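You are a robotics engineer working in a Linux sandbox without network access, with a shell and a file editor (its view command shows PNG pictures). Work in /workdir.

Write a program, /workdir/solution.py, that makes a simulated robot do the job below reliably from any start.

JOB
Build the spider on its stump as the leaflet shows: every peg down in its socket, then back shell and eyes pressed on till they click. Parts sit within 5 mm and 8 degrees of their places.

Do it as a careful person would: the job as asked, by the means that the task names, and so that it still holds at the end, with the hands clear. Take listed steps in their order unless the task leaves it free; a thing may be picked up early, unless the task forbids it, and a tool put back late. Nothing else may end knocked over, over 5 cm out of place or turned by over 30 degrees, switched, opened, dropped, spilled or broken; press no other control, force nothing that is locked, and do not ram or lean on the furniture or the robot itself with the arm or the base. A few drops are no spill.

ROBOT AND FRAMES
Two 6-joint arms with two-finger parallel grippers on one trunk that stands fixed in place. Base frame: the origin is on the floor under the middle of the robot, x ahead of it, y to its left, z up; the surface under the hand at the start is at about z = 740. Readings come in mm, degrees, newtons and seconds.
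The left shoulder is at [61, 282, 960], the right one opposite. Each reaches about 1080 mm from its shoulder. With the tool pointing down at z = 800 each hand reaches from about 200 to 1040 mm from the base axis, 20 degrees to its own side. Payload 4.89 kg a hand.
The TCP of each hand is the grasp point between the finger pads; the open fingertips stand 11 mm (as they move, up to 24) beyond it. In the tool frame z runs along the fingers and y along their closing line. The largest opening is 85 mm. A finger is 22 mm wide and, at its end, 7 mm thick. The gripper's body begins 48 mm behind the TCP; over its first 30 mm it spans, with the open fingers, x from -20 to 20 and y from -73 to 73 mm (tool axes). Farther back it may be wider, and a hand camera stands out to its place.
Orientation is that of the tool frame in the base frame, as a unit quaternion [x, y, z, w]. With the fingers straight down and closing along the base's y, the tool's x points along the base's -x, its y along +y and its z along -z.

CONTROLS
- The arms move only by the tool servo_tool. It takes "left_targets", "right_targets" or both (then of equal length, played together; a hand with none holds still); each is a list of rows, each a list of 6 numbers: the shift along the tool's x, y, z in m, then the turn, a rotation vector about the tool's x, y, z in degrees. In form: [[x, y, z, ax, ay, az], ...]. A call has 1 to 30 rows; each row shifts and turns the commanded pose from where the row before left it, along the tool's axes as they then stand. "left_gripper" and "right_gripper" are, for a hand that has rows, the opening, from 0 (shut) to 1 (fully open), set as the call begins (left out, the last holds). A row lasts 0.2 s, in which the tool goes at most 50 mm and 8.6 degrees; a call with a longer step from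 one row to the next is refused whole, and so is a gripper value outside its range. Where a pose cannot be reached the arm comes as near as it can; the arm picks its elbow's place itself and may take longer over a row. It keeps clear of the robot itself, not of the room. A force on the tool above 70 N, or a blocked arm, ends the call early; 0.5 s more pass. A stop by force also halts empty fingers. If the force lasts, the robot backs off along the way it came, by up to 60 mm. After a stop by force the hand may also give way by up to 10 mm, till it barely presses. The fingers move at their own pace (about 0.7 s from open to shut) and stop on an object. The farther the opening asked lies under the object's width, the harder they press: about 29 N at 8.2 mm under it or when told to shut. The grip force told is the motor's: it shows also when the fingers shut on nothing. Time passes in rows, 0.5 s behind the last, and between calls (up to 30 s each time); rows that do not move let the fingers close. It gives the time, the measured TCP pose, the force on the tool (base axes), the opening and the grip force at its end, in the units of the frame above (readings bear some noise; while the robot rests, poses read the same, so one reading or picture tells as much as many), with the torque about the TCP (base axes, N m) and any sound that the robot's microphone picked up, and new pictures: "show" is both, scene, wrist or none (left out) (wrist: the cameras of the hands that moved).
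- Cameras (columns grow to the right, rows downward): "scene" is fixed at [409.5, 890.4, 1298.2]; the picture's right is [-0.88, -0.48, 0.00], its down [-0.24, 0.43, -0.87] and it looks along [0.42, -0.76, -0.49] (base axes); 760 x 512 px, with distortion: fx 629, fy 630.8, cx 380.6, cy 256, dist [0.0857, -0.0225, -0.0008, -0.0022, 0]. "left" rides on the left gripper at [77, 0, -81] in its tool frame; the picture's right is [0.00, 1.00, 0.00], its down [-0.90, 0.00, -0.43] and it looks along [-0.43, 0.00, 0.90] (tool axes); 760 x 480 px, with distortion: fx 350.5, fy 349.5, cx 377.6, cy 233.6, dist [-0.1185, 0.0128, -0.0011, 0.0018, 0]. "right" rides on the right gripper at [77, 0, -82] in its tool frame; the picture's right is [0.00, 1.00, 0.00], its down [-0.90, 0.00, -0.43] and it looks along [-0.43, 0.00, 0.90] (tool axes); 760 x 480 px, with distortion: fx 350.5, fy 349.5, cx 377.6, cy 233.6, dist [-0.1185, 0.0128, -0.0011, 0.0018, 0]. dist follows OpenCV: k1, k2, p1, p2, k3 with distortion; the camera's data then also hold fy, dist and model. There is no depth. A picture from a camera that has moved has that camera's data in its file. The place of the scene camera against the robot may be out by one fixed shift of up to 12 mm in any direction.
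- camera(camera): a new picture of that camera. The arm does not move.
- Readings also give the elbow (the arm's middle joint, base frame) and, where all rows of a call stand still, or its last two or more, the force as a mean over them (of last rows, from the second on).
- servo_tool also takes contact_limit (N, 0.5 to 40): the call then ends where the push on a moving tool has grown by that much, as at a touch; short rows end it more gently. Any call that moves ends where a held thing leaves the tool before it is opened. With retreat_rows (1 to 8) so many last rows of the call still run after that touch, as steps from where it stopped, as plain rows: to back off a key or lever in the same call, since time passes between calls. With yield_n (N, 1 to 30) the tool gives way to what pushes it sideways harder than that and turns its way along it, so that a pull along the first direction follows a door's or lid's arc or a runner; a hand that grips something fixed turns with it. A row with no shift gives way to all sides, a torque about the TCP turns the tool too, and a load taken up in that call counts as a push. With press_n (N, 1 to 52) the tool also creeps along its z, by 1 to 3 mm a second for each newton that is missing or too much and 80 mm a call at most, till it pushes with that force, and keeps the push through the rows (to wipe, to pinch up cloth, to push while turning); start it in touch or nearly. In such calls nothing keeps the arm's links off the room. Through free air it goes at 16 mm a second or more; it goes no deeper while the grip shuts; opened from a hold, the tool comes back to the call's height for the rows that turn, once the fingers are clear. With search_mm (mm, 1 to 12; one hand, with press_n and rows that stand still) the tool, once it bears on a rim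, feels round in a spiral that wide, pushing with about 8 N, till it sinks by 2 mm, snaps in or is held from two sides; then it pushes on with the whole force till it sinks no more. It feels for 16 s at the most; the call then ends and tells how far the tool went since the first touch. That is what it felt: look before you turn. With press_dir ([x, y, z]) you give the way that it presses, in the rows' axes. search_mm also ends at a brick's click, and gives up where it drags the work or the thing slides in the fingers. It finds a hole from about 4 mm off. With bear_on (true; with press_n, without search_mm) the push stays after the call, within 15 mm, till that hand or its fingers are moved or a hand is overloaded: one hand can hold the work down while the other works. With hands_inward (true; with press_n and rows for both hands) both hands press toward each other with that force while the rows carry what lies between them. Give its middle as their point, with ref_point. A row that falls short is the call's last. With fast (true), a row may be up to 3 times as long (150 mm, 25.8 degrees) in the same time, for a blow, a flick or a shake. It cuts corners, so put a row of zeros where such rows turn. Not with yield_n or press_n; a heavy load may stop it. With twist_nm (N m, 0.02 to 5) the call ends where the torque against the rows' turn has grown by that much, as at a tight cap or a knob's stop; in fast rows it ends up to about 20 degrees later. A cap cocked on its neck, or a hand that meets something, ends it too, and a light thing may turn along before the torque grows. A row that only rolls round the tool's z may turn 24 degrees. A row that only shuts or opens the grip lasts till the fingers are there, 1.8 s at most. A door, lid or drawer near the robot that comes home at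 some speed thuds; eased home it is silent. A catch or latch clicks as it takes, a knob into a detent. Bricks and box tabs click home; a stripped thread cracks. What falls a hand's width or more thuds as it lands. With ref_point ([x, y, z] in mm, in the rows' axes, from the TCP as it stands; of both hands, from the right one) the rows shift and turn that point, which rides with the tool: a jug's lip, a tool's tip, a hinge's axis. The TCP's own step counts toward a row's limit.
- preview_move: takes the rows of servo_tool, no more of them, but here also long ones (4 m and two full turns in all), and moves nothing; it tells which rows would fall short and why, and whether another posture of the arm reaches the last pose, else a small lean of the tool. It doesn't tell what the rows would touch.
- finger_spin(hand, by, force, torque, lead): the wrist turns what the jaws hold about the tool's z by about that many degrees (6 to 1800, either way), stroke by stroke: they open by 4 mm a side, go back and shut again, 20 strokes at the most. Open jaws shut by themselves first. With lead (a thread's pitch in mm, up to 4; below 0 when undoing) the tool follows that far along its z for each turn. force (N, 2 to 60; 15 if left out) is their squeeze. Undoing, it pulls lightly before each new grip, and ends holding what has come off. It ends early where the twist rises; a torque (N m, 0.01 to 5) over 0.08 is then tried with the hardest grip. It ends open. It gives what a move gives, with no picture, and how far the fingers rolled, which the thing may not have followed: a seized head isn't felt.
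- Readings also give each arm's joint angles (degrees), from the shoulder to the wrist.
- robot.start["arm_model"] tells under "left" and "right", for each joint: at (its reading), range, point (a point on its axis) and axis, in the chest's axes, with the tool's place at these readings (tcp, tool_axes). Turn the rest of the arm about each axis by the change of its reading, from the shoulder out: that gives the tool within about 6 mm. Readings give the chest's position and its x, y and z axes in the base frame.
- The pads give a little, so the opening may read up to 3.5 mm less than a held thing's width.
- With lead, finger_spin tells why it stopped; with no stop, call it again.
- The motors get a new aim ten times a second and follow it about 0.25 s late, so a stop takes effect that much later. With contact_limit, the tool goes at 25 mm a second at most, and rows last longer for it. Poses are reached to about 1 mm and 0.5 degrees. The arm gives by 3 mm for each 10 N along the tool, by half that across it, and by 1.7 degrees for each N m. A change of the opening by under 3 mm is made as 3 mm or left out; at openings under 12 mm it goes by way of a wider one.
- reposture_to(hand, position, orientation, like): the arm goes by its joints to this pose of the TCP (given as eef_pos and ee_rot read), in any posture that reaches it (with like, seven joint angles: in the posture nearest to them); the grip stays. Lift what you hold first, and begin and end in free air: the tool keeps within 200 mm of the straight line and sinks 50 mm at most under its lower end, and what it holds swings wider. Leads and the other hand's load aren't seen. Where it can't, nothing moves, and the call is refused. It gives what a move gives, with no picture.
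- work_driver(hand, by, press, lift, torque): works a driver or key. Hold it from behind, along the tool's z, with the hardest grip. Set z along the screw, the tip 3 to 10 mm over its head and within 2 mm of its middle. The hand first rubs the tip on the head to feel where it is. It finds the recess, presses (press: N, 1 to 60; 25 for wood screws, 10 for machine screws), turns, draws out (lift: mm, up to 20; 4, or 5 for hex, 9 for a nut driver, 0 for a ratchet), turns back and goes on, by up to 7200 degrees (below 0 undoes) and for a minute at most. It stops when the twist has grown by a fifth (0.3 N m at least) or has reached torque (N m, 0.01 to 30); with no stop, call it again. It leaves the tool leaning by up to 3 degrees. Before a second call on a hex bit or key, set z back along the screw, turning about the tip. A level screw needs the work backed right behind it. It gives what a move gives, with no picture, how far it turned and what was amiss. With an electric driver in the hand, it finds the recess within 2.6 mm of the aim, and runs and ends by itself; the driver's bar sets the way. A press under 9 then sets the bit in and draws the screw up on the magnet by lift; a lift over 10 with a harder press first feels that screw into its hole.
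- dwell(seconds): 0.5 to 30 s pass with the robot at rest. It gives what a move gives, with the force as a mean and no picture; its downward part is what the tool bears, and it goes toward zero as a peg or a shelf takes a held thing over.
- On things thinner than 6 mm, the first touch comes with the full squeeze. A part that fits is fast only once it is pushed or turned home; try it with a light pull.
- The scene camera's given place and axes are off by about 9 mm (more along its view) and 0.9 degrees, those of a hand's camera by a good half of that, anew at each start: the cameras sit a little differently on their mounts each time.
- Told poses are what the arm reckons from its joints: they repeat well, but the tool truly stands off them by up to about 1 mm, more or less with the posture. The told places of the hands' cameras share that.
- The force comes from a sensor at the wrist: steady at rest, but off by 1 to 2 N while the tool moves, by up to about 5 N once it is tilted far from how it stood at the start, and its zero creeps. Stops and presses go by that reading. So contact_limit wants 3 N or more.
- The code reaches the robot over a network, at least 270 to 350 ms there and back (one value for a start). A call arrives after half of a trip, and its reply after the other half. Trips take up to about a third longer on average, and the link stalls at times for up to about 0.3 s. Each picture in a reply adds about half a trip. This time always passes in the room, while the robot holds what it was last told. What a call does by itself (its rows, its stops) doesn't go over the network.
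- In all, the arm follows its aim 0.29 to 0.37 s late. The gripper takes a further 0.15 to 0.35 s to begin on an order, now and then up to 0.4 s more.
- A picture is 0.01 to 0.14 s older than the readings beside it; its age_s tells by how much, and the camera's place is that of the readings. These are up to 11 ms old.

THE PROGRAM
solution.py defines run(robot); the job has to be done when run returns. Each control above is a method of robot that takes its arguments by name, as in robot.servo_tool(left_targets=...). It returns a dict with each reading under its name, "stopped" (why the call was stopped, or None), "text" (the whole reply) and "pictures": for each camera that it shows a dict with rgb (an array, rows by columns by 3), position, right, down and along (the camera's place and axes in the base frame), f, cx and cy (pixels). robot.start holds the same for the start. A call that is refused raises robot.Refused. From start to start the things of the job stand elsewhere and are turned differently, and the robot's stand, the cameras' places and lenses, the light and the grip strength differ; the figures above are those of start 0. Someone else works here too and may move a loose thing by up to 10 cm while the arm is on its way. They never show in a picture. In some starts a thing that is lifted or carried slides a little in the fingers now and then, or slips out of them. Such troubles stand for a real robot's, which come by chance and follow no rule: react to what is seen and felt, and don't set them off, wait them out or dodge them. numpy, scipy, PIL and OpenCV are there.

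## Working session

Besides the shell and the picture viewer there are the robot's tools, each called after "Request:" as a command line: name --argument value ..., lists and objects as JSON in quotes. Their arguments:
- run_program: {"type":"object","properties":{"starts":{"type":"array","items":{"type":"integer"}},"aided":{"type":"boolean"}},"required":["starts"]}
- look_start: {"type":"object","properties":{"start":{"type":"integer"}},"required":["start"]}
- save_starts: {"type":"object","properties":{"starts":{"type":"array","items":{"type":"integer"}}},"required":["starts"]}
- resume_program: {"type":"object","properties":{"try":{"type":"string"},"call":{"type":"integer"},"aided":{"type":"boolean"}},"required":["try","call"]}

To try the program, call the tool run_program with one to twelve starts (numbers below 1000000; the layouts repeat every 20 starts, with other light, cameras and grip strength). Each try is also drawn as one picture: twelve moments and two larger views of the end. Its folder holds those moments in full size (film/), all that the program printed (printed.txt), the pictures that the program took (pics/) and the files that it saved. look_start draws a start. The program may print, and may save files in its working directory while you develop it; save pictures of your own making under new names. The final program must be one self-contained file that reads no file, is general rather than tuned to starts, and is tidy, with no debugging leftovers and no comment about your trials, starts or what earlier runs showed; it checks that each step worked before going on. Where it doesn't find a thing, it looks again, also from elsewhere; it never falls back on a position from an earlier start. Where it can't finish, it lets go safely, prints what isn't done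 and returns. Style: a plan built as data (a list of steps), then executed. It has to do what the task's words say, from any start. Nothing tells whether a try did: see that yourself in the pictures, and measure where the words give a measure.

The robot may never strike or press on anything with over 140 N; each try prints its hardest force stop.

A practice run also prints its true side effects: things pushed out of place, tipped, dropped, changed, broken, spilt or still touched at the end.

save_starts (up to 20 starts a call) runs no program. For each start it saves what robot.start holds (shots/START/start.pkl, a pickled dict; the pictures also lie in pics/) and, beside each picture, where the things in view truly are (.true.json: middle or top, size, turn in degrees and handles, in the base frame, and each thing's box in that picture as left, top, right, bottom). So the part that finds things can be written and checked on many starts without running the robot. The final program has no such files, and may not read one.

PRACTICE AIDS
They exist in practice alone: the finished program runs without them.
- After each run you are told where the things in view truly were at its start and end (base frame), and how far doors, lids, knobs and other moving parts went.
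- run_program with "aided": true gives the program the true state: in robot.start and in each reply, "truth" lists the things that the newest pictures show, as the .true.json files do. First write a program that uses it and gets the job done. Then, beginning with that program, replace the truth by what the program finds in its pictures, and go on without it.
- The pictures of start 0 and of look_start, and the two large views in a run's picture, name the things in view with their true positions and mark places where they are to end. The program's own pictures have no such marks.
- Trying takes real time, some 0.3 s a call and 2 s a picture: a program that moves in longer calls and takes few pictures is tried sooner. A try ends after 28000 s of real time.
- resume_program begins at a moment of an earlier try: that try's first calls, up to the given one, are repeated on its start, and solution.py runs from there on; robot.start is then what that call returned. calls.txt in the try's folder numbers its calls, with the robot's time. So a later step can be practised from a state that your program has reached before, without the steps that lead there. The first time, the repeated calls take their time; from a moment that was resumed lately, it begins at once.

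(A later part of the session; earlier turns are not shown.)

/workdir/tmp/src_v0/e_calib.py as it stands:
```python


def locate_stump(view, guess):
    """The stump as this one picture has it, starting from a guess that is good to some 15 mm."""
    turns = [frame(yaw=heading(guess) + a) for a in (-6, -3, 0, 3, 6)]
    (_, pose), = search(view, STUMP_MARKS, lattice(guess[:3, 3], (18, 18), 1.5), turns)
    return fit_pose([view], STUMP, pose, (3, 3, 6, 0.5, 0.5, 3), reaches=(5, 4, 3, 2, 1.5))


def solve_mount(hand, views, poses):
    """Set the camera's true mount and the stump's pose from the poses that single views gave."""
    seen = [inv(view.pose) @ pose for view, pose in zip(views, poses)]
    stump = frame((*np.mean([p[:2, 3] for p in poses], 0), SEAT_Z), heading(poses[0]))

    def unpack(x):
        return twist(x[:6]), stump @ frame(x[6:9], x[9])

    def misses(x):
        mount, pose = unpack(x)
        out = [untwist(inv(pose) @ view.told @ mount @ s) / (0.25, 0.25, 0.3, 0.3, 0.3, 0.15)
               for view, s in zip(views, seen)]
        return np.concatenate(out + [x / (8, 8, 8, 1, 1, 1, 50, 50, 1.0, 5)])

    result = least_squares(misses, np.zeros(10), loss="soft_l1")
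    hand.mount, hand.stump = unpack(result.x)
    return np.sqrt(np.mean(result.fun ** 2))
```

```bash
cd /workdir; cat src/a_geometry.py src/b_models.py src/c_vision.py
```

```text
import functools
import itertools
from collections import namedtuple

import cv2
import numpy as np
from scipy.ndimage import binary_dilation, map_coordinates, uniform_filter
from scipy.optimize import least_squares, linear_sum_assignment
from scipy.spatial import ConvexHull, cKDTree
from scipy.spatial.transform import Rotation


# ---------------------------------------------------------------- geometry

def frame(pos=(0, 0, 0), yaw=0.0, pitch=0.0, roll=0.0):
    """A 4x4 pose from a place and turns about z, then the new y, then the new x."""
    T = np.eye(4)
    T[:3, :3] = Rotation.from_euler("ZYX", [yaw, pitch, roll], degrees=True).as_matrix()
    T[:3, 3] = pos
    return T


def twist(x):
    """A 4x4 pose from a shift and a rotation vector."""
    T = np.eye(4)
    T[:3, :3] = cv2.Rodrigues(np.radians(np.asarray(x[3:6], float)))[0]
    T[:3, 3] = x[:3]
    return T


def untwist(T):
    return np.r_[T[:3, 3], Rotation.from_matrix(T[:3, :3]).as_rotvec(degrees=True)]


def inv(T):
    return np.linalg.inv(T)


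def apply(T, points):
    return np.asarray(points, float) @ T[:3, :3].T + T[:3, 3]


def shifted(T, x=0.0, y=0.0, z=0.0):
    """The pose T moved along the base axes."""
    return frame((x, y, z)) @ T


def backed(T, distance):
    """The tool pose T drawn back along its fingers."""
    return T @ frame((0, 0, -distance))


def heading(T):
    return np.degrees(np.arctan2(T[1, 0], T[0, 0]))


def tilt(T):
    return np.degrees(np.arccos(np.clip(T[2, 2], -1, 1)))


def wrap(angle):
    return (angle + 180.0) % 360.0 - 180.0


def norm(v):
    return np.linalg.norm(v, axis=-1)


def ramp(v, low, high):
    return np.clip((v - low) / (high - low), 0, 1)


def lattice(centre, half, step):
    """Places on a level grid round a centre."""
    xs, ys = (np.arange(-h, h + step / 2, step) for h in half)
    return np.array(centre, float) + np.stack(np.meshgrid(xs, ys, [0.0]), -1).reshape(-1, 3)


# ---------------------------------------------------------------- shapes

def ball(centre, radii, n=160):
    k = np.arange(n) + 0.5
    z, turn = 1 - 2 * k / n, k * np.pi * (3 - 5 ** 0.5)
    s = np.sqrt(1 - z * z)
    return np.array(centre) + np.c_[s * np.cos(turn), s * np.sin(turn), z] * radii


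def ring(centre, radius, n=32):
    turn = np.arange(n) * 2 * np.pi / n
    return np.array(centre) + radius * np.c_[np.cos(turn), np.sin(turn), 0 * turn]


def lathe(profile, x=0.0, y=0.0, n=32):
    """An upright round body from (radius, height) pairs."""
    return np.vstack([ring((x, y, z), r, n) for r, z in profile])


def rod(start, end, radii):
    """A round bar between two (x, z) places, its radii spread evenly along it."""
    dx, dz = np.subtract(end, start)
    heights = np.linspace(0, np.hypot(dx, dz), len(radii))
    along = frame((start[0], 0, start[1]), pitch=np.degrees(np.arctan2(dx, dz)))
    return apply(along, lathe(zip(radii, heights), n=24))


def box(xs, ys, zs, rounding=0.0):
    if not rounding:
        return np.array(list(itertools.product(xs, ys, zs)), float)
    core = box(*[(lo + rounding, hi - rounding) for lo, hi in (xs, ys, zs)])
    caps = np.array([d for d in itertools.product((-1, 0, 1), repeat=3) if any(d)])
    return (core[:, None] + rounding * caps / norm(caps)[:, None]).reshape(-1, 3)


class Piece:
    """A convex body. Its tone names the colour step at its outline; a flat piece hides nothing."""

    def __init__(self, points, tone=None):
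        self.tone, self.planes = tone, None
        if np.ptp(points[:, 2]) > 0:
            hull = ConvexHull(points)
            points, self.planes = points[hull.vertices], np.unique(hull.equations.round(5), axis=0)
        self.points = points
        self.centre = (points.min(0) + points.max(0)) / 2
        self.radius = norm(points - self.centre).max()

    def hides(self, points, eye, margin):
        """Which of the lines from the points to the eye pass through the piece."""
        hidden = np.zeros(len(points), bool)
        if self.planes is None:
            return hidden
        way = eye - points
        near = norm(np.cross(self.centre - points, way)) < (self.radius + 2 * margin) * norm(way)
        out = points[near] @ self.planes[:, :3].T + self.planes[:, 3] - margin
        rate = way[near] @ self.planes[:, :3].T + 1e-12
        enter = np.where(rate < 0, -out / rate, 0).max(1, initial=0)
        leave = np.where(rate > 0, -out / rate, 1).min(1, initial=1)
        hidden[near] = enter < leave
        return hidden

    def gap(self, points):
        """A lower bound on each point's distance from the piece, below zero inside it."""
        gap = norm(points - self.centre) - self.radius
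        near = gap < 30
        if self.planes is not None:
            gap[near] = np.maximum(gap[near], (points[near] @ self.planes[:, :3].T + self.planes[:, 3]).max(1))
        return gap


def skin(pieces, step):
    """Points spread over the pieces' surfaces."""
    points = []
    for piece in pieces:
        spans = zip(piece.points.min(0), piece.points.max(0))
        axes = [np.linspace(low, high, int((high - low) / step) + 2) for low, high in spans]
        grid = np.stack(np.meshgrid(*axes), -1).reshape(-1, 3)
        gap = piece.gap(grid)
        points += [piece.points, grid[(gap < 0.01) & (gap > -step)]]
    points = np.vstack(points)
    return points[np.unique(np.rint(points / (0.8 * step)), axis=0, return_index=True)[1]]


def gaps(pieces, pose, points):
    """Each point's distance from the nearest of the pieces."""
    local = apply(inv(pose), points)
    return np.min([piece.gap(local) for piece in pieces], axis=0)


# ---------------------------------------------------------------- the robot's hand

DOWN = frame(pitch=180)
CAMERA_ON_TOOL = frame((77, 0, -82), pitch=-25.46) @ frame(yaw=90)
FINGER_PIECES = 6


def fingertip(opening):
    """How far the fingertips stand beyond the TCP."""
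    return np.sqrt(57.5 ** 2 - (opening / 2 - 5.7) ** 2) - 33.6


@functools.lru_cache(maxsize=None)
def gripper(opening):
    """The hand as convex pieces in the tool frame, the fingers first."""
    half, tip = opening / 2, fingertip(opening)
    finger = [
        box((-11, 11), (half, half + 7.5), (tip - 37.5, tip)),
        np.vstack([box((-7.5, 7.5), (half + 7, half + 11), (tip - 5, tip - 4)),
                   box((-7.5, 7.5), (half + 7, half + 19), (tip - 40, tip - 38))]),
        np.vstack([box((-14, 14), (half + 4, half + 31), (tip - 56, tip - 46)),
                   box((-19.5, 19.5), (half + 2, half + 13), (tip - 48, tip - 39)),
                   box((-19.5, 19.5), (7, 55 + 0.42 * half), (-88, -72))]),
    ]
    body = [box((-40, 40), (-45, 45), (-250, -80)), box((-57, -25), (-25, 25), (-120, -80)),
            box((40, 94), (-22, 22), (-125, -78))]
    return [Piece(p) for p in finger + [p * (1, -1, 1) for p in finger] + body]


# ---------------------------------------------------------------- the kit

BENCH_Z = 740.0
SEAT_Z = 782.0  # tops of the sockets and racks; the frames of the stump and of the pegs lie at this height
PEG_LENGTH = 11.5


def socket(x, y, yaw):
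    return frame((x, y, 0), yaw)


def leg_socket(yaw):
    return frame(yaw=yaw) @ frame((30, 0, 0))


ABDOMEN_SOCKETS = [socket(31, 0, 0)]
LONG_SOCKETS = [leg_socket(a) for a in (42, -42, 138, -138)]
SHORT_SOCKETS = [leg_socket(a) for a in (74, -74, 106, -106)]
FEELER_SOCKETS = [socket(-72, 17, 174), socket(-72, -17, -174)]
SOCKETS = ABDOMEN_SOCKETS + LONG_SOCKETS + SHORT_SOCKETS + FEELER_SOCKETS
SHELL_SEATS = [frame((0, 0, 8))]
EYE_SEATS = [frame((-46, 12.5, 17)), frame((-46, -12.5, 17))]

PEG = box((-4.5, 4.5), (-3.5, 3.5), (-PEG_LENGTH, 0.5), 0.6)


class Model:
    """A thing's shape as convex pieces, and its colours as (colour, points) marks."""

    def __init__(self, pieces, marks=(), step=2.0):
        self.pieces, self.marks, self.cloud = pieces, marks, skin(pieces, step)


class Kind(Model):
    """A kind of part. It is taken at its hold point, the fingertips going reach beyond that."""

    def __init__(self, name, pieces, marks, hold, reach, width, stand=None):
        super().__init__(pieces, marks)
        self.name, self.hold, self.reach, self.width = name, np.array(hold, float), reach, width
        self.stand, self.round = stand, stand is None


STUMP = Model(
    [Piece(apply(s, box((-4.8, 4.8), (-3.8, 3.8), [0])), "dark") for s in SOCKETS]
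    + [Piece(apply(s, box((-7, 7), (-6, 6), (-16, -1.2)))) for s in SOCKETS]
    + [Piece(lathe([(4, 8), (4, 13.3)]), "light"), Piece(lathe([(10.95, -1), (10.95, 7.65)]), "dark")]
    + [Piece(lathe([(3, 17), (3, 22.3)], *s[:2, 3]), "light") for s in EYE_SEATS]
    + [Piece(lathe([(7, 0), (7, 17)], *s[:2, 3])) for s in EYE_SEATS]
    + [Piece(ball((-44, 0, -1), (16, 22, 14))), Piece(lathe([(23, -16), (23, -1.2)])),
       Piece(lathe([(56, -42), (47, -16)])), Piece(box((-11, 11), (-72, 72), (-42, -35)))],
    [("dark", np.array([(-44, 0, 12), (-36, 0, 10), (-52, 0, 10), (0, 8, 8), (0, -8, 8), (-8, 0, 8)])),
     ("dark", np.array([s[:3, 3] for s in SOCKETS])),
     ("grey", ring((0, 0, -1), 19, 12)),
     ("grey", np.vstack([apply(s, [(0, 5, 0), (0, -5, 0), (6, 0, 0)]) for s in FEELER_SOCKETS])),
     ("brown", np.array([(x, y, -36) for x in (-5, 5) for y in (-52, 52)], float)),
     ("bench", ring((0, 0, -42), 100, 12))], 3.0)
RACK = Model([Piece(box((-11, 12), (-23, 23), (-42, -1))), Piece(box((-11, 12), (-40, 40), (-42, -35)))],
             [("steel", box((-6, 6), (-13, 13), [-1]))], 4.0)
CRADLE = Model([Piece(box((-11, 13), (-11, 11), (-42, -1))), Piece(box((13, 55), (-11, 11), (-42, -9))),
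                Piece(box((-33, 77), (-11, 11), (-42, -35)))],
               [("steel", box((-28, -16), (-6, 6), [-36]))], 4.0)


def limb(name, knee, ankle, foot, girth, tone, joint, hold, width):
    """A leg or feeler in the frame of its peg: x runs out along it, z up."""
    hip = (6.1, 5.0)
    pieces = [
        Piece(box((-6, 7), (-5, 5), (0, 7), 0.6), tone),
        Piece(PEG, tone),
        Piece(rod(hip, knee, girth * np.array([3.5, 4.85, 5.35, 5.2])), tone),
        Piece(rod(knee, ankle, girth * np.array([5.2, 5.5, 5.1, 3.9])), tone),
        Piece(rod(ankle, foot, girth * np.array([4.0, 3.9, 3.3, 2.05])), tone),
        Piece(ball((knee[0], 0, knee[1]), 6.3 * girth ** 2), joint),
        Piece(ball((ankle[0], 0, ankle[1]), 5.05 * girth ** 2), joint),
    ]

    def line(start, end, y=0.0):
        return np.array([(x, y, z) for x, z in np.linspace(start, end, 5)[1:4]])

    marks = [(joint, box((knee[0], knee[0] - 2), (0, -2.5, 2.5), [knee[1] + 2])),
             (tone, line(hip, knee)), (tone, box((-3, 3), (-2.5, 2.5), [6])),
             ("not " + tone, np.vstack([line(hip, knee, y) for y in (-12, 12)]))]
    if tone != "cream":  # in shade, cream is too like the bench
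        marks.append((tone, np.vstack([line(knee, ankle)[1:], line(ankle, foot)])))
    return Kind(name, pieces, marks, hold, 22.0, width, RACK)


def abdomen():
    centre, radii = np.array([40.0, 0, 14.1]), np.array([34.65, 23.8, 21.65])

    def on_back(points):
        flat = (points - centre)[:, :2] / radii[:2]
        return np.c_[points[:, :2], centre[2] + 0.5 + radii[2] * np.sqrt(1 - (flat ** 2).sum(1))]

    spots = [(25.2, 4.3, 7.3), (41.6, 4.8, 8.4), (57.4, 3.8, 6.0)]
    pieces = [Piece(box((-7, 11.5), (-5, 5), (0, 7), 0.6), "dark"), Piece(PEG, "dark"),
              Piece(ball(centre, radii, 700), "dark")]
    pieces += [Piece(on_back(ring((x, 0, 0), np.array([a, b, 0]))), "orange") for x, a, b in spots]
    marks = [("spot", on_back(box((41.6, 25.2, 57.4), (0, -2.5, 2.5), [0]))),
             ("dark", on_back(box((20, 34, 50, 62), (-14, 14), [0]))),
             ("dark", box((-3, 1), (-2, 2), [6])), ("not dark", box((25, 55), (-33, 33), [14]))]
    return Kind("abdomen", pieces, marks, centre, 16.0, 47.4, CRADLE)


LONG_LEG = limb("long leg", (45.6, 38.3), (86.5, 7.7), (108.5, -38.6), 1.0, "dark", "orange", (39, 0, 34), 10.8)
SHORT_LEG = limb("short leg", (38.1, 30.2), (72.2, 5.9), (90.2, -38.3), 1.0, "orange", "dark", (33, 0, 28), 10.8)
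FEELER = limb("feeler", (21.4, 22.2), (40.1, 4.3), (49.9, -38.9), 0.95, "cream", "dark", (21, 0, 26), 10.0)
ABDOMEN = abdomen()
SHELL = Kind(
    "back shell",
    [Piece(lathe([(26, 0), (26, 7.6), (13, 13)], n=64), "red"),
     Piece(lathe([(12.9, 13), (12.9, 23.5), (9.2, 27.5), (5, 29.2), (1, 29.8)], n=48), "red")],
    [("red", ring((0, 0, 22), 5, 4)), ("red", ring((0, 0, 8), 21, 10)), ("not red", ring((0, 0, 6), 38, 10))],
    (0, 0, 19.5), 5.3, 25.6)
EYE = Kind(
    "eye",
    [Piece(lathe([(7.45, 0), (7.45, 10), (5.9, 13.6), (3, 15.5)], n=48), "yellow"),
     Piece(ring((0, 0, 15.95), 2.75), "dark")],
    [("yellow", ring((0, 0, 5), 4, 6)), ("yellow", ring((0, 0, 10), 5.5, 8)),
     ("not yellow", ring((0, 0, 8), 17, 10))],
    (0, 0, 8), 5.3, 14.9)


# ---------------------------------------------------------------- pictures

BENCH_RGB = np.array([200.0, 175.0, 132.0])
PLAIN = [("warmth", 0.2, 0.13), ("tan", 0.3, 0.22)]
COLOURS = {  # each a product of ramps: (feature, where it gives 0, where it gives 1)
    "orange": [("warmth", 0.12, 0.21), ("tan", 0.14, 0.22), ("light", 0.2, 0.35)],
    "spot": [("warmth", 0.07, 0.12), ("tan", 0.1, 0.15), ("light", 0.3, 0.45)],
    "red": [("warmth", 0.25, 0.4), ("tan", 0.24, 0.12)],
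    "yellow": [("warmth", 0.22, 0.15), ("tan", 0.26, 0.4)],
    "brown": [("warmth", 0.1, 0.15), ("light", 0.75, 0.6)],
    "dark": PLAIN + [("light", 0.58, 0.4)],
    "grey": PLAIN + [("tan", 0.12, 0.08), ("light", 0.3, 0.45), ("light", 1.15, 1.0)],
    "steel": [("tan", 0.05, 0.0), ("warmth", 0.12, 0.07)],
    "cream": PLAIN + [("tan", -0.01, 0.02), ("tan", 0.125, 0.095), ("light", 0.7, 0.9)],
    "bench": [("warmth", 0.16, 0.12), ("tan", 0.075, 0.105), ("tan", 0.28, 0.22), ("light", 0.35, 0.5)],
}
STEPS = {  # the colour mix that falls when one leaves a piece of that tone; for other tones any change counts
    "dark": (-0.4, -0.4, -0.2), "light": (0.35, 0.35, 0.3),
    "orange": (0.8, -0.4, -0.4), "red": (0.8, -0.9, 0.0), "yellow": (0.4, 0.4, -1.0),
}


class View:
    """One picture of a hand's camera, balanced on the bench's colour."""

    def __init__(self, picture, hand, opening):
        self.hand, self.lens = hand, picture
        self.told = np.eye(4)
        u, _, vt = np.linalg.svd(np.stack([picture[k] for k in ("right", "down", "along")], 1))
        self.told[:3, :3], self.told[:3, 3] = u @ vt, picture["position"]
        self.tool = self.told @ inv(CAMERA_ON_TOOL)
        self.fingers = (gripper(round(opening, 1))[:FINGER_PIECES], self.tool)
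        self.rgb = cv2.GaussianBlur(picture["rgb"].astype(np.float32), (0, 0), 0.7)
        self.rgb *= (BENCH_RGB / self.bench_colour()).astype(np.float32)
        self.open = ~self.silhouettes([self.fingers])

    @property
    def pose(self):
        return self.told @ self.hand.mount

    def bench_colour(self):
        rgb = self.rgb[::4, ::4].reshape(-1, 3)
        r, g, b = rgb.T + 1
        tan = (g > 90) & (r / g > 1.0) & (r / g < 1.3) & (b / g > 0.6) & (b / g < 0.86)
        return np.median(rgb[tan], axis=0) if tan.sum() > 500 else BENCH_RGB

    def pixels(self, points, pose=None):
        """Where points in the base frame show in the picture."""
        q = apply(inv(self.pose if pose is None else pose), points)
        depth = np.maximum(q[..., 2], 1e-3)
        x, y = np.clip(q[..., 0] / depth, -2, 2), np.clip(q[..., 1] / depth, -2, 2)
        k1, k2, p1, p2, k3 = self.lens["dist"]
        r2 = x * x + y * y
        gain = 1 + r2 * (k1 + r2 * (k2 + r2 * k3))
        u = x * gain + 2 * p1 * x * y + p2 * (r2 + 2 * x * x)
        v = y * gain + 2 * p2 * x * y + p1 * (r2 + 2 * y * y)
        return np.stack([self.lens["f"] * u + self.lens["cx"], self.lens["fy"] * v + self.lens["cy"]], -1)

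    def covers(self, pixels, border=0):
        size = np.array(self.rgb.shape[1::-1])
        return ((pixels >= border) & (pixels <= size - 1 - border)).all(-1)

    def shows(self, colour, points):
        """How well the picture matches a colour at the points, and which of them the fingers leave in view."""
        pixels = self.pixels(points)
        u = np.rint(pixels[..., 0]).astype(int).clip(0, self.rgb.shape[1] - 1)
        v = np.rint(pixels[..., 1]).astype(int).clip(0, self.rgb.shape[0] - 1)
        r, g, b = np.moveaxis(self.rgb[v, u], -1, 0)
        features = {"warmth": (r - g) / (r + g + 12), "tan": (g - b) / (g + b + 12),
                    "light": (r + g + b) / BENCH_RGB.sum()}
        match = np.prod([ramp(features[name], *ends) for name, *ends in COLOURS[colour.split()[-1]]], axis=0)
        return 1 - match if colour.startswith("not ") else match, self.covers(pixels) & self.open[v, u]

    def silhouettes(self, bodies, grow=1):
        """A mask of the pixels that the (pieces, pose) bodies cover."""
        mask = np.zeros(self.rgb.shape[:2], np.uint8)
        for pieces, pose in bodies:
            for piece in pieces:
                points = apply(pose, piece.points)
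                if apply(inv(self.pose), points)[:, 2].min() > 2:
                    cv2.fillConvexPoly(mask, cv2.convexHull(np.rint(self.pixels(points)).astype(np.int32)), 1)
        return cv2.dilate(mask, np.ones((grow, grow), np.uint8)) > 0

    def hidden(self, points, bodies, margin=0.8):
        """Which points lie behind the fingers or behind one of the (pieces, pose) bodies."""
        hidden = np.zeros(len(points), bool)
        for pieces, pose in [self.fingers, *bodies]:
            local, eye = apply(inv(pose), points), apply(inv(pose), self.pose[:3, 3])
            for piece in pieces:
                hidden |= piece.hides(local, eye, margin)
        return hidden


def colour_match(views, colour, points):
    """How well the pictures show a colour at each row of points; near cameras count most."""
    total = count = nearest = 0
    for view in views:
        match, seen = view.shows(colour, points)
        weight = (200 / norm(points[:, 0] - view.pose[:3, 3])) ** 4
        total, count = total + weight * (match * seen).sum(1), count + weight * seen.sum(1)
        nearest = np.maximum(nearest, weight * seen.any(1))
    return total / np.maximum(count, 0.5 * points.shape[1] * nearest + 1e-9)


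def colour_score(views, marks, poses):
    """For each pose, how well the pictures show the model's (colour, points) marks."""
    score = np.ones(len(poses))
    for colour, points in marks:
        placed = np.einsum("nij,kj->nki", poses[:, :3, :3], points) + poses[:, None, :3, 3]
        score *= 0.05 + 0.95 * colour_match(views, colour, placed)
    return score ** (1 / len(marks))


def search(views, marks, places, turns, count=1, apart=20.0):
    """The best (score, pose) matches of the marks, kept apart. The first mark is tried over each place."""
    colour, key = marks[0][0], marks[0][1][0]
    best, poses = np.zeros(len(places)), np.tile(np.eye(4), (len(places), 1, 1))

    @functools.lru_cache(maxsize=None)
    def likely(height):
        return np.flatnonzero(colour_match(views, colour, places[:, None] + (0, 0, height)) > 0.25)

    for turn in turns:
        x, y, z = apply(turn, key)
        rows = likely(round(z))
        trial = np.tile(turn, (len(rows), 1, 1))
        trial[:, :3, 3] += places[rows] - (x, y, 0)
        score = colour_score(views, marks, trial)
        better = score > best[rows]
        best[rows[better]], poses[rows[better]] = score[better], trial[better]
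    found = []
    while len(found) < count and best.max(initial=0) > 0.2:
        k = best.argmax()
        top = (best >= 0.97 * best[k]) & (norm(places - places[k]) < apart / 2)
        found.append((best[k], shifted(poses[k], *(places[top].mean(0) - places[k]))))
        best = np.where(norm(places - places[k]) < apart, 0, best)
    return found


def search_near(views, model, pose, span, swing, count=1, apart=4.0):
    """Matches within span mm of a pose and swing degrees of its heading."""
    upright = shifted(pose, *-pose[:3, 3])
    turns = [frame(yaw=a) @ upright for a in np.linspace(-swing, swing, 2 * int(swing / 4) + 1)]
    places = lattice((*apply(pose, model.marks[0][1][0])[:2], pose[2, 3]), (span, span), 1.5)
    return search(views, model.marks, places, turns, count, apart)


# ---------------------------------------------------------------- fitting outlines

Edges = namedtuple("Edges", "points pixels normals weights expected")
Fit = namedtuple("Fit", "pose support")


def outline(view, pieces, pose, bodies):
    """Points on the pieces' visible outlines (model frame), their outward pixel normals and tones."""
    seen_from = inv(view.pose) @ pose
    points, normals, tones, owners = [], [], [], []
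    for k, piece in enumerate(pieces):
        q = apply(seen_from, piece.points)
        if piece.tone is None or q[:, 2].min() < 20:
            continue
        flat = view.lens["f"] * q[:, :2] / q[:, 2:]
        order = cv2.convexHull(flat.astype(np.float32), returnPoints=False).ravel()
        order = np.r_[order, order[0]]
        lengths = norm(np.diff(flat[order], axis=0))
        run = np.r_[0, np.cumsum(lengths)]
        at = np.arange(1.0, run[-1], 2.5)
        side = np.searchsorted(run, at) - 1
        keep = (lengths[side] < 10) | (np.minimum(at - run[side], run[side + 1] - at) > 2)
        at, side = at[keep], side[keep]
        start, way = piece.points[order[side]], piece.points[order[side + 1]] - piece.points[order[side]]
        here = start + way * ((at - run[side]) / lengths[side])[:, None]
        along = view.pixels(apply(pose, here + 0.01 * way)) - view.pixels(apply(pose, here))
        points.append(here)
        normals.append(np.c_[along[:, 1], -along[:, 0]] / (norm(along)[:, None] + 1e-12))
        tones += [piece.tone] * len(here)
        owners += [k] * len(here)
    if not points:
        return np.zeros((0, 3)), np.zeros((0, 2)), np.array([], str)
    points, normals, tones, owners = np.vstack(points), np.vstack(normals), np.array(tones), np.array(owners)
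    placed = apply(pose, points)
    seen = view.covers(view.pixels(placed), 10) & ~view.hidden(placed, bodies)
    eye = inv(seen_from)[:3, 3]
    for k, piece in enumerate(pieces):
        seen &= ~piece.hides(points, eye, 0.3) | (owners == k)
    return points[seen], normals[seen], tones[seen]


def find_edges(view, pieces, pose, bodies, reach):
    """For each outline point, the colour step of its kind within reach pixels along its normal."""
    points, normals, tones = outline(view, pieces, pose, bodies)
    pixels = view.pixels(apply(pose, points))
    offsets = np.arange(-reach - 1, reach + 1.1, 0.5)
    lines = pixels[:, None] + offsets[None, :, None] * normals[:, None]
    profile = np.stack([map_coordinates(channel, [lines[..., 1], lines[..., 0]], order=1, mode="nearest")
                        for channel in np.moveaxis(view.rgb, -1, 0)], -1)
    change, offsets = profile[:, :-2] - profile[:, 2:], offsets[1:-1]
    fall = 0.6 * norm(change)
    for tone in set(tones) & set(STEPS):
        fall[tones == tone] = change[tones == tone] @ STEPS[tone]
    before, mid, after = fall[:, :-2], fall[:, 1:-1], fall[:, 2:]
    peaks = np.where((mid >= before) & (mid > after) & (mid > 2.5), mid, 0)
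    rows, k = np.arange(len(points)), (np.sqrt(peaks) / (1 + (offsets[1:-1] / reach) ** 2)).argmax(1)
    before, mid, after, found = before[rows, k], mid[rows, k], after[rows, k], peaks[rows, k] > 0
    offset = offsets[k + 1] + 0.25 * (before - after) / np.minimum(before - 2 * mid + after, -1e-6)
    return Edges(points[found], (pixels + offset[:, None] * normals)[found], normals[found],
                 np.minimum(mid[found] / 12, 1), len(points))


def fit_pose(views, model, pose, sigma, bodies=(), reaches=(5, 3, 2, 1.5), start=(0,) * 6, pivot=(0, 0, 0)):
    """The model's pose refined on its outlines, and the share of them that the pictures bear out.

    sigma is the room for each shift and turn, in the model's axes at the pivot."""
    sigma, x = np.maximum(sigma, 1e-3), np.array(start, float)
    before, after = pose @ frame(pivot), inv(frame(pivot))

    def misses(y):
        placed = before @ twist(y) @ after
        return np.concatenate([((view.pixels(apply(placed, e.points)) - e.pixels) * e.normals).sum(1)
                               for view, e in zip(views, edges)])

    for reach in reaches:
        edges = [find_edges(view, model.pieces, before @ twist(x) @ after, bodies, reach) for view in views]
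        weights, miss = np.concatenate([e.weights for e in edges]), misses(x)
        slope = np.stack([(misses(x + 0.01 * d) - miss) / 0.01 for d in np.eye(6)], 1)
        change = np.zeros(6)
        for scale in np.geomspace(reach, 0.25 * reach, 6):
            trust = weights / (1 + ((miss + slope @ change) / scale) ** 2) ** 2
            normal = slope.T @ (slope * trust[:, None]) + np.diag(sigma ** -2.0)
            change = -np.linalg.solve(normal, slope.T @ (trust * miss) + x / sigma ** 2)
        x = x + change
    support = (abs(misses(x)) < 0.8).sum() / max(sum(e.expected for e in edges), 20)
    return Fit(before @ twist(x) @ after, support)


def best_fit(fits):
    return max(fits, key=lambda fit: fit.support, default=Fit(None, 0.0))
```

```bash
cd /workdir; cat src/d_hand.py src/e_calib.py src/f_bench.py
```

```text
# ---------------------------------------------------------------- moving an arm

STILL = [0.0] * 6
TRAVEL_Z = 925.0  # TCP height at which a held leg's foot clears the spider's knees


class Failure(Exception):
    """A step that did not work."""


def tool_pose(pos, yaw=0.0, lean=0.0):
    """The fingers down, leaning by lean toward the heading yaw; the camera trails behind."""
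    return frame(pos, yaw, -lean) @ DOWN


def raised(T):
    """The tool pose T drawn back to the height of travel."""
    return backed(T, max(TRAVEL_Z - T[2, 3], 0) / max(-T[2, 2], 0.5))


def aimed(point, distance, yaw=0.0, lean=0.0):
    """The tool pose whose camera has the point at that distance, just clear of the fingers."""
    tool = tool_pose((0, 0, 0), yaw, lean)
    return shifted(tool, *(point - apply(tool @ CAMERA_ON_TOOL, np.array([0, -0.2, 0.98]) * distance)))


class Hand:
    """An arm with its gripper and camera. pose is the pose that it was last sent to."""

    def __init__(self, robot, name):
        self.robot, self.name, self.side = robot, name, 1 if name == "left" else -1
        self.base = np.add(robot.start["chest position"], robot.start["arm_model"][name]["point"][0])
        self.home = tool_pose((560, 430 * self.side, 980))
        self.mount = np.eye(4)  # the camera's true place against its told one
        self.stump = None  # the stump's pose as this arm reckons it
        self.part = self.grasp = None  # what it holds, and the tool's pose in that part's frame
        self.clicks = 0
        self.reading = robot.start
        self.pose = self.picture().tool

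    @property
    def opening(self):
        return self.reading[self.name + "_width"]

    @property
    def force(self):
        return np.array(self.reading[self.name + "_contact_force"])

    def measured(self):
        T = np.eye(4)
        T[:3, :3] = Rotation.from_quat(self.reading[self.name + "_ee_rot"]).as_matrix()
        T[:3, 3] = self.reading[self.name + "_eef_pos"] + self.bias
        return T

    def picture(self):
        view = View(self.reading["pictures"][self.name], self, self.opening)
        self.bias = view.tool[:3, 3] - self.reading[self.name + "_eef_pos"]
        return view

    def look(self):
        self.servo([STILL], show="wrist")
        return self.picture()

    def arm(self, T):
        """The middles of the three wrist joints, the arm's swing and the wrist's roll."""
        wrist = T[:3, 3] - 242 * T[:3, 2]
        x, y, _ = wrist - self.base
        swing = np.arctan2(y, x) + self.side * np.arcsin(134 / max(np.hypot(x, y), 135))
        inward = self.side * np.array([np.sin(swing), -np.cos(swing), 0])
        ahead = self.side * np.cross(inward, T[:3, 2])
        ahead /= norm(ahead) + 1e-9
        roll = np.arctan2(np.cross(ahead, T[:3, 0]) @ T[:3, 2], -ahead @ T[:3, 0])
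        return wrist - np.cumsum([0 * ahead, 100 * ahead, 134 * inward], axis=0), np.degrees(swing), np.degrees(roll)

    def reaches(self, *poses, spare=0.0):
        return all(300 < norm(joints[-1] - self.base) < 811 - spare and abs(roll) < 172 - spare / 2
                   for joints, _, roll in map(self.arm, poses))

    def angles(self, T):
        """The tool's yaw, counted the way round that the wrist allows, and its tip about its own x and y."""
        x, y, z, w = Rotation.from_matrix((T @ DOWN)[:3, :3]).as_quat()
        _, swing, roll = self.arm(T)
        yaw = swing + roll + wrap(2 * np.degrees(np.arctan2(z, w)) - swing - roll)
        return np.r_[yaw, untwist(frame(yaw=-yaw) @ T @ DOWN)[3:5]]

    def path(self, poses, step):
        """Poses a row apart along the straight lines through the given ones."""
        path = []
        for pair in zip(poses, poses[1:]):
            start, end = (np.r_[T[:3, 3], self.angles(T)] for T in pair)
            change = end - start
            count = int(max(norm(change[:3]) / step, (abs(change[3]) + norm(change[4:])) / 8)) + 1
            path += [frame(x[:3], x[3]) @ twist((0, 0, 0, *x[4:], 0)) @ DOWN
                     for x in np.linspace(start, end, count + 1)[1:]]
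        return path

    def rows(self, targets, step):
        path = self.path([self.pose, *targets], step)
        return [untwist(inv(at) @ to) * (1e-3, 1e-3, 1e-3, 1, 1, 1) for at, to in zip([self.pose] + path, path)]

    def servo(self, rows, opening=None, **options):
        """Play the rows; tells why the call was stopped, if it was."""
        if opening is not None:
            options[self.name + "_gripper"] = float(np.clip(opening / 85, 0, 1))
        options[self.name + "_targets"] = [[float(v) for v in row] for row in rows]
        self.reading = self.robot.servo_tool(**options)
        self.clicks += any(line.startswith("heard") and ("snap" in line or "click" in line)
                           for line in self.reading["text"].splitlines())
        for row in rows:
            self.pose = self.pose @ twist(np.multiply(row, (1e3, 1e3, 1e3, 1, 1, 1)))
        off = untwist(inv(self.pose) @ self.measured())
        if self.reading["stopped"] or "press_n" in options or norm(off[:3]) > 4 or norm(off[3:]) > 2:
            self.pose = self.measured()
        return self.reading["stopped"]

    def move(self, *targets, step=40.0, opening=None):
        """Go through the poses in straight lines, in free air, and learn from where the tool lands."""
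        for way in (targets, targets[-1:]):
            rows = self.rows(way, step) + [STILL] * 2
            for first in range(0, len(rows), 30):
                if self.servo(rows[first:first + 30], opening):
                    raise Failure(f"the {self.name} arm was stopped: {self.reading['stopped']}")
            if norm(self.pose[:3, 3] - targets[-1][:3, 3]) < 2:
                break
        else:
            raise Failure(f"the {self.name} arm fell short of its goal")
        self.pose = self.pose @ twist(0.4 * untwist(inv(self.pose) @ self.measured()))

    def feel(self, target, force, step):
        """Go toward the pose and stop at a touch; tells whether there was one."""
        rows = self.rows([target], step)
        return any(self.servo(rows[first:first + 30], contact_limit=force) for first in range(0, len(rows), 30))

    def push(self, force):
        """Press straight down with a force, then ease off."""
        rest, down = self.force[2], -self.pose[2, :3]
        self.servo([STILL] * 3, press_n=force, press_dir=list(down))
        for _ in range(3):
            if self.force[2] - rest > 2:
                self.servo([np.r_[-down * (self.force[2] - rest) / 2000, 0, 0, 0]] + [STILL] * 3)
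        self.pose = self.measured()

    def travel(self, target, opening=None):
        """Go to the pose over the top of everything on the bench."""
        way = [raised(self.pose), raised(target)]
        if not self.reaches(*self.path(way, 40)):
            way[1:1] = [shifted(T, -100, 60 * self.side) for T in way]
        self.move(*way, target, opening=opening)

    def grip(self, opening):
        self.servo([STILL], opening)
        return self.opening

    def park(self):
        if norm(self.pose[:3, 3] - self.home[:3, 3]) > 10:
            self.travel(self.home)


# ---------------------------------------------------------------- the cameras' mounts

CALIBRATION_VIEWS = [  # distance, yaw, lean
    (170, 0, 15), (150, 0, 35), (150, 90, 0), (150, -90, 0), (160, 90, 30), (160, -90, 30), (150, 140, 0),
    (170, 45, 30), (170, -45, 30), (150, -140, 0), (200, 0, 25), (160, 60, 15), (160, -60, 15),
]


def locate_stump(view, guess, span):
    """The stump as this one picture has it, given a guess that is good to the span."""
    matches = search_near([view], STUMP, guess, span, span / 2, 3)
    return best_fit(fit_pose([view], STUMP, pose, (3, 3, 6, 0.5, 0.5, 3), reaches=(5, 4, 3, 2, 1.5))
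                    for _, pose in matches)


def solve_mount(hand, views, poses):
    """Set the camera's true mount and the stump's pose from the poses that single views gave."""
    seen = [inv(view.pose) @ pose for view, pose in zip(views, poses)]
    stump = frame((*np.mean([p[:2, 3] for p in poses], 0), SEAT_Z), heading(poses[0]))

    def unpack(x):
        return twist(x[:6]), stump @ frame(x[6:9], x[9])

    def misses(x):
        mount, pose = unpack(x)
        out = [untwist(inv(pose) @ view.told @ mount @ s) / (0.25, 0.25, 0.3, 0.3, 0.3, 0.15)
               for view, s in zip(views, seen)]
        return np.concatenate(out + [x / (8, 8, 8, 1, 1, 1, 50, 50, 1.0, 5)])

    hand.mount, hand.stump = unpack(least_squares(misses, np.zeros(10), loss="soft_l1").x)


def calibrate(hand, guess):
    """Look at the stump from several sides to learn where the camera sits; gives the views, or none."""
    stations = [(yaw, aimed(apply(guess, (-10, 0, 0)), distance, yaw, lean))
                for distance, yaw, lean in CALIBRATION_VIEWS]
    stations = [station for station in stations if hand.reaches(station[1], raised(station[1]), spare=6)]
    views, poses = [], []
    for tried, (_, tool) in enumerate(stations[:1] + sorted(stations[1:7], key=lambda s: s[0]) + stations[7:]):
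        if len(views) >= 7 or tried >= len(views) + 3:
            break
        hand.travel(tool, 85)
        view = hand.look()
        fit = locate_stump(view, poses[0] if poses else guess, 20 if poses else 30)
        if fit.support > 0.6:
            views.append(view)
            poses.append(fit.pose)
    if len(views) < 4:
        return []
    for _ in range(2):
        solve_mount(hand, views, poses)
        poses = [fit_pose([view], STUMP, hand.stump, (3, 3, 6, 0.5, 0.5, 3)).pose for view in views]
    solve_mount(hand, views, poses)
    return views


# ---------------------------------------------------------------- what is on the bench

KIT = {ABDOMEN: 1, LONG_LEG: 4, SHORT_LEG: 4, FEELER: 2, SHELL: 1, EYE: 2}
WORK_AREA = (850, 0, 0), (350, 700)  # its middle and half its size
OVERVIEWS = [  # x, y out to the hand's side, yaw to that side, lean; the later rounds are for what is still missing
    [(640, 300, 0, 0), (780, 450, 0, 0), (780, 150, 0, 0)],
    [(860, 300, 0, 10), (760, 20, -30, 10), (700, 520, 30, 0), (560, 150, 0, 0)],
    [(800, 380, -90, 0), (780, 220, 90, 0), (740, 80, -60, 0), (560, 450, 0, 0)],
]


class Part:
    """A thing where it was last seen, and the seat that it has been fitted to."""

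    def __init__(self, kind, pose):
        self.kind, self.pose, self.seat = kind, pose, None

    @property
    def body(self):
        return self.kind.pieces, self.pose

    @property
    def core(self):
        return apply(self.pose, self.kind.hold)


class Bench:
    """The hands, and what they have seen."""

    def __init__(self, robot):
        self.hands = [Hand(robot, "left"), Hand(robot, "right")]
        self.stump, self.parts, self.fixtures = None, [], []
        self.bare = self.clutter = np.zeros((0, 3))

    def of_kind(self, kind):
        return [part for part in self.parts if part.kind is kind]

    def things(self, without=None):
        return [thing for thing in self.fixtures + self.parts if thing is not without]

    def bodies(self, near, without=None):
        """The things that may hide something at that pose, as (pieces, pose)."""
        return [thing.body for thing in self.things(without) if norm(thing.pose[:3, 3] - near[:3, 3]) < 150]

    def cloud(self, without=None):
        return np.vstack([apply(thing.pose, thing.kind.cloud) for thing in self.things(without)])

    def use(self, hand):
        """Get the other arm out of this one's way."""
        for other in self.hands:
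            if other is not hand:
                other.park()

    def overviews(self, stations):
        views = []
        for hand in self.hands:
            self.use(hand)
            for x, y, yaw, lean in stations:
                tool = tool_pose((x, y * hand.side, 1010), yaw * hand.side, lean)
                if hand.reaches(tool):
                    hand.travel(tool, 85)
                    views.append(hand.look())
        return views

    def map_floor(self, views):
        """Note where the bare top shows, and stand columns on large unknown things."""
        centre, half = WORK_AREA
        cells = lattice(centre, half, 10) + (0, 0, BENCH_Z)
        samples = [view.shows("bench", cells) for view in views]
        bare = np.any([seen & (match > 0.5) for match, seen in samples], axis=0)
        unknown = np.any([seen for _, seen in samples], axis=0) & ~bare
        unknown &= cKDTree(self.cloud()[:, :2]).query(cells[:, :2])[0] > 20
        large = uniform_filter(unknown.reshape(-1, half[0] // 5 + 1).astype(float), 11) > 0.62
        unknown &= binary_dilation(large, iterations=4).ravel()
        unknown |= large.ravel()
        self.bare = cells[bare]
        self.clutter = np.vstack([cells[unknown] + (0, 0, z) for z in range(0, 270, 20)])


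def slack(kind):
    """How far a standing part may be off a rough pose, for each shift and turn."""
    return (4, 4, 0.3, 0.3, 0.3, 0) if kind.round else (4, 4, 0.5, 1, 1, 4)


def standing(kind):
    """The poses at the origin that a part has as it stands on the bench or in its rack."""
    if kind.round:
        return [frame((0, 0, BENCH_Z))]
    return [frame((0, 0, SEAT_Z), yaw, 0 if kind is ABDOMEN else 1) for yaw in range(0, 360, 5)]


def find_parts(bench, views, kind):
    """Add the parts of a kind that are still missing, as far as the pictures show them."""
    places = lattice(*WORK_AREA, 3)
    if len(bench.clutter):
        places = places[cKDTree(bench.clutter).query(places + (0, 0, BENCH_Z), distance_upper_bound=12)[0] > 12]
    missing = KIT[kind] - len(bench.of_kind(kind))
    marks, found = kind.marks + (kind.stand.marks if kind.stand else []), []
    for score, pose in search(views, marks, places, standing(kind), KIT[kind] + 3, 14.0):
        fit = fit_pose(views, kind, pose, slack(kind), bench.bodies(pose), (3, 2, 1.5))
        found.append((score ** 2 * fit.support, fit.pose))
    for merit, pose in sorted(found, key=lambda f: -f[0]):
        apart = all(norm(part.core - apply(pose, kind.hold)) > 14 for part in bench.parts)
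        if missing and apart and merit > 0.27:
            bench.parts.append(Part(kind, pose))
            if kind.stand:
                bench.fixtures.append(Part(kind.stand, frame((*pose[:2, 3], SEAT_Z), heading(pose))))
            missing -= 1


def find_stump(bench, views):
    """Find the stump and learn the cameras' mounts on it."""
    turns = [frame((0, 0, SEAT_Z), yaw) for yaw in range(0, 360, 8)]
    for _, guess in search(views, STUMP.marks, lattice((780, 0, 0), (180, 400), 4), turns, 3, 60.0):
        for hand in sorted(bench.hands, key=lambda hand: -hand.side * guess[1, 3]):
            bench.use(hand)
            if not calibrate(hand, guess):
                break
            guess = hand.stump
        else:
            middle = np.mean([hand.stump[:3, 3] for hand in bench.hands], axis=0)
            bench.stump = Part(STUMP, frame(middle, heading(guess)))
            bench.fixtures.append(bench.stump)
            return


def survey(bench):
    """Find the stump and every part, looking from further places while something is missing."""
    views = [hand.picture() for hand in bench.hands]
    for stations in OVERVIEWS:
        views = views[-6:] + bench.overviews(stations)
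        if bench.stump is None:
            find_stump(bench, views)
        if bench.stump is None:
            continue
        bench.map_floor(views)
        for kind in KIT:
            find_parts(bench, views, kind)
        if len(bench.parts) == sum(KIT.values()):
            return
    raise Failure("the stump or some of the parts were not found")
```

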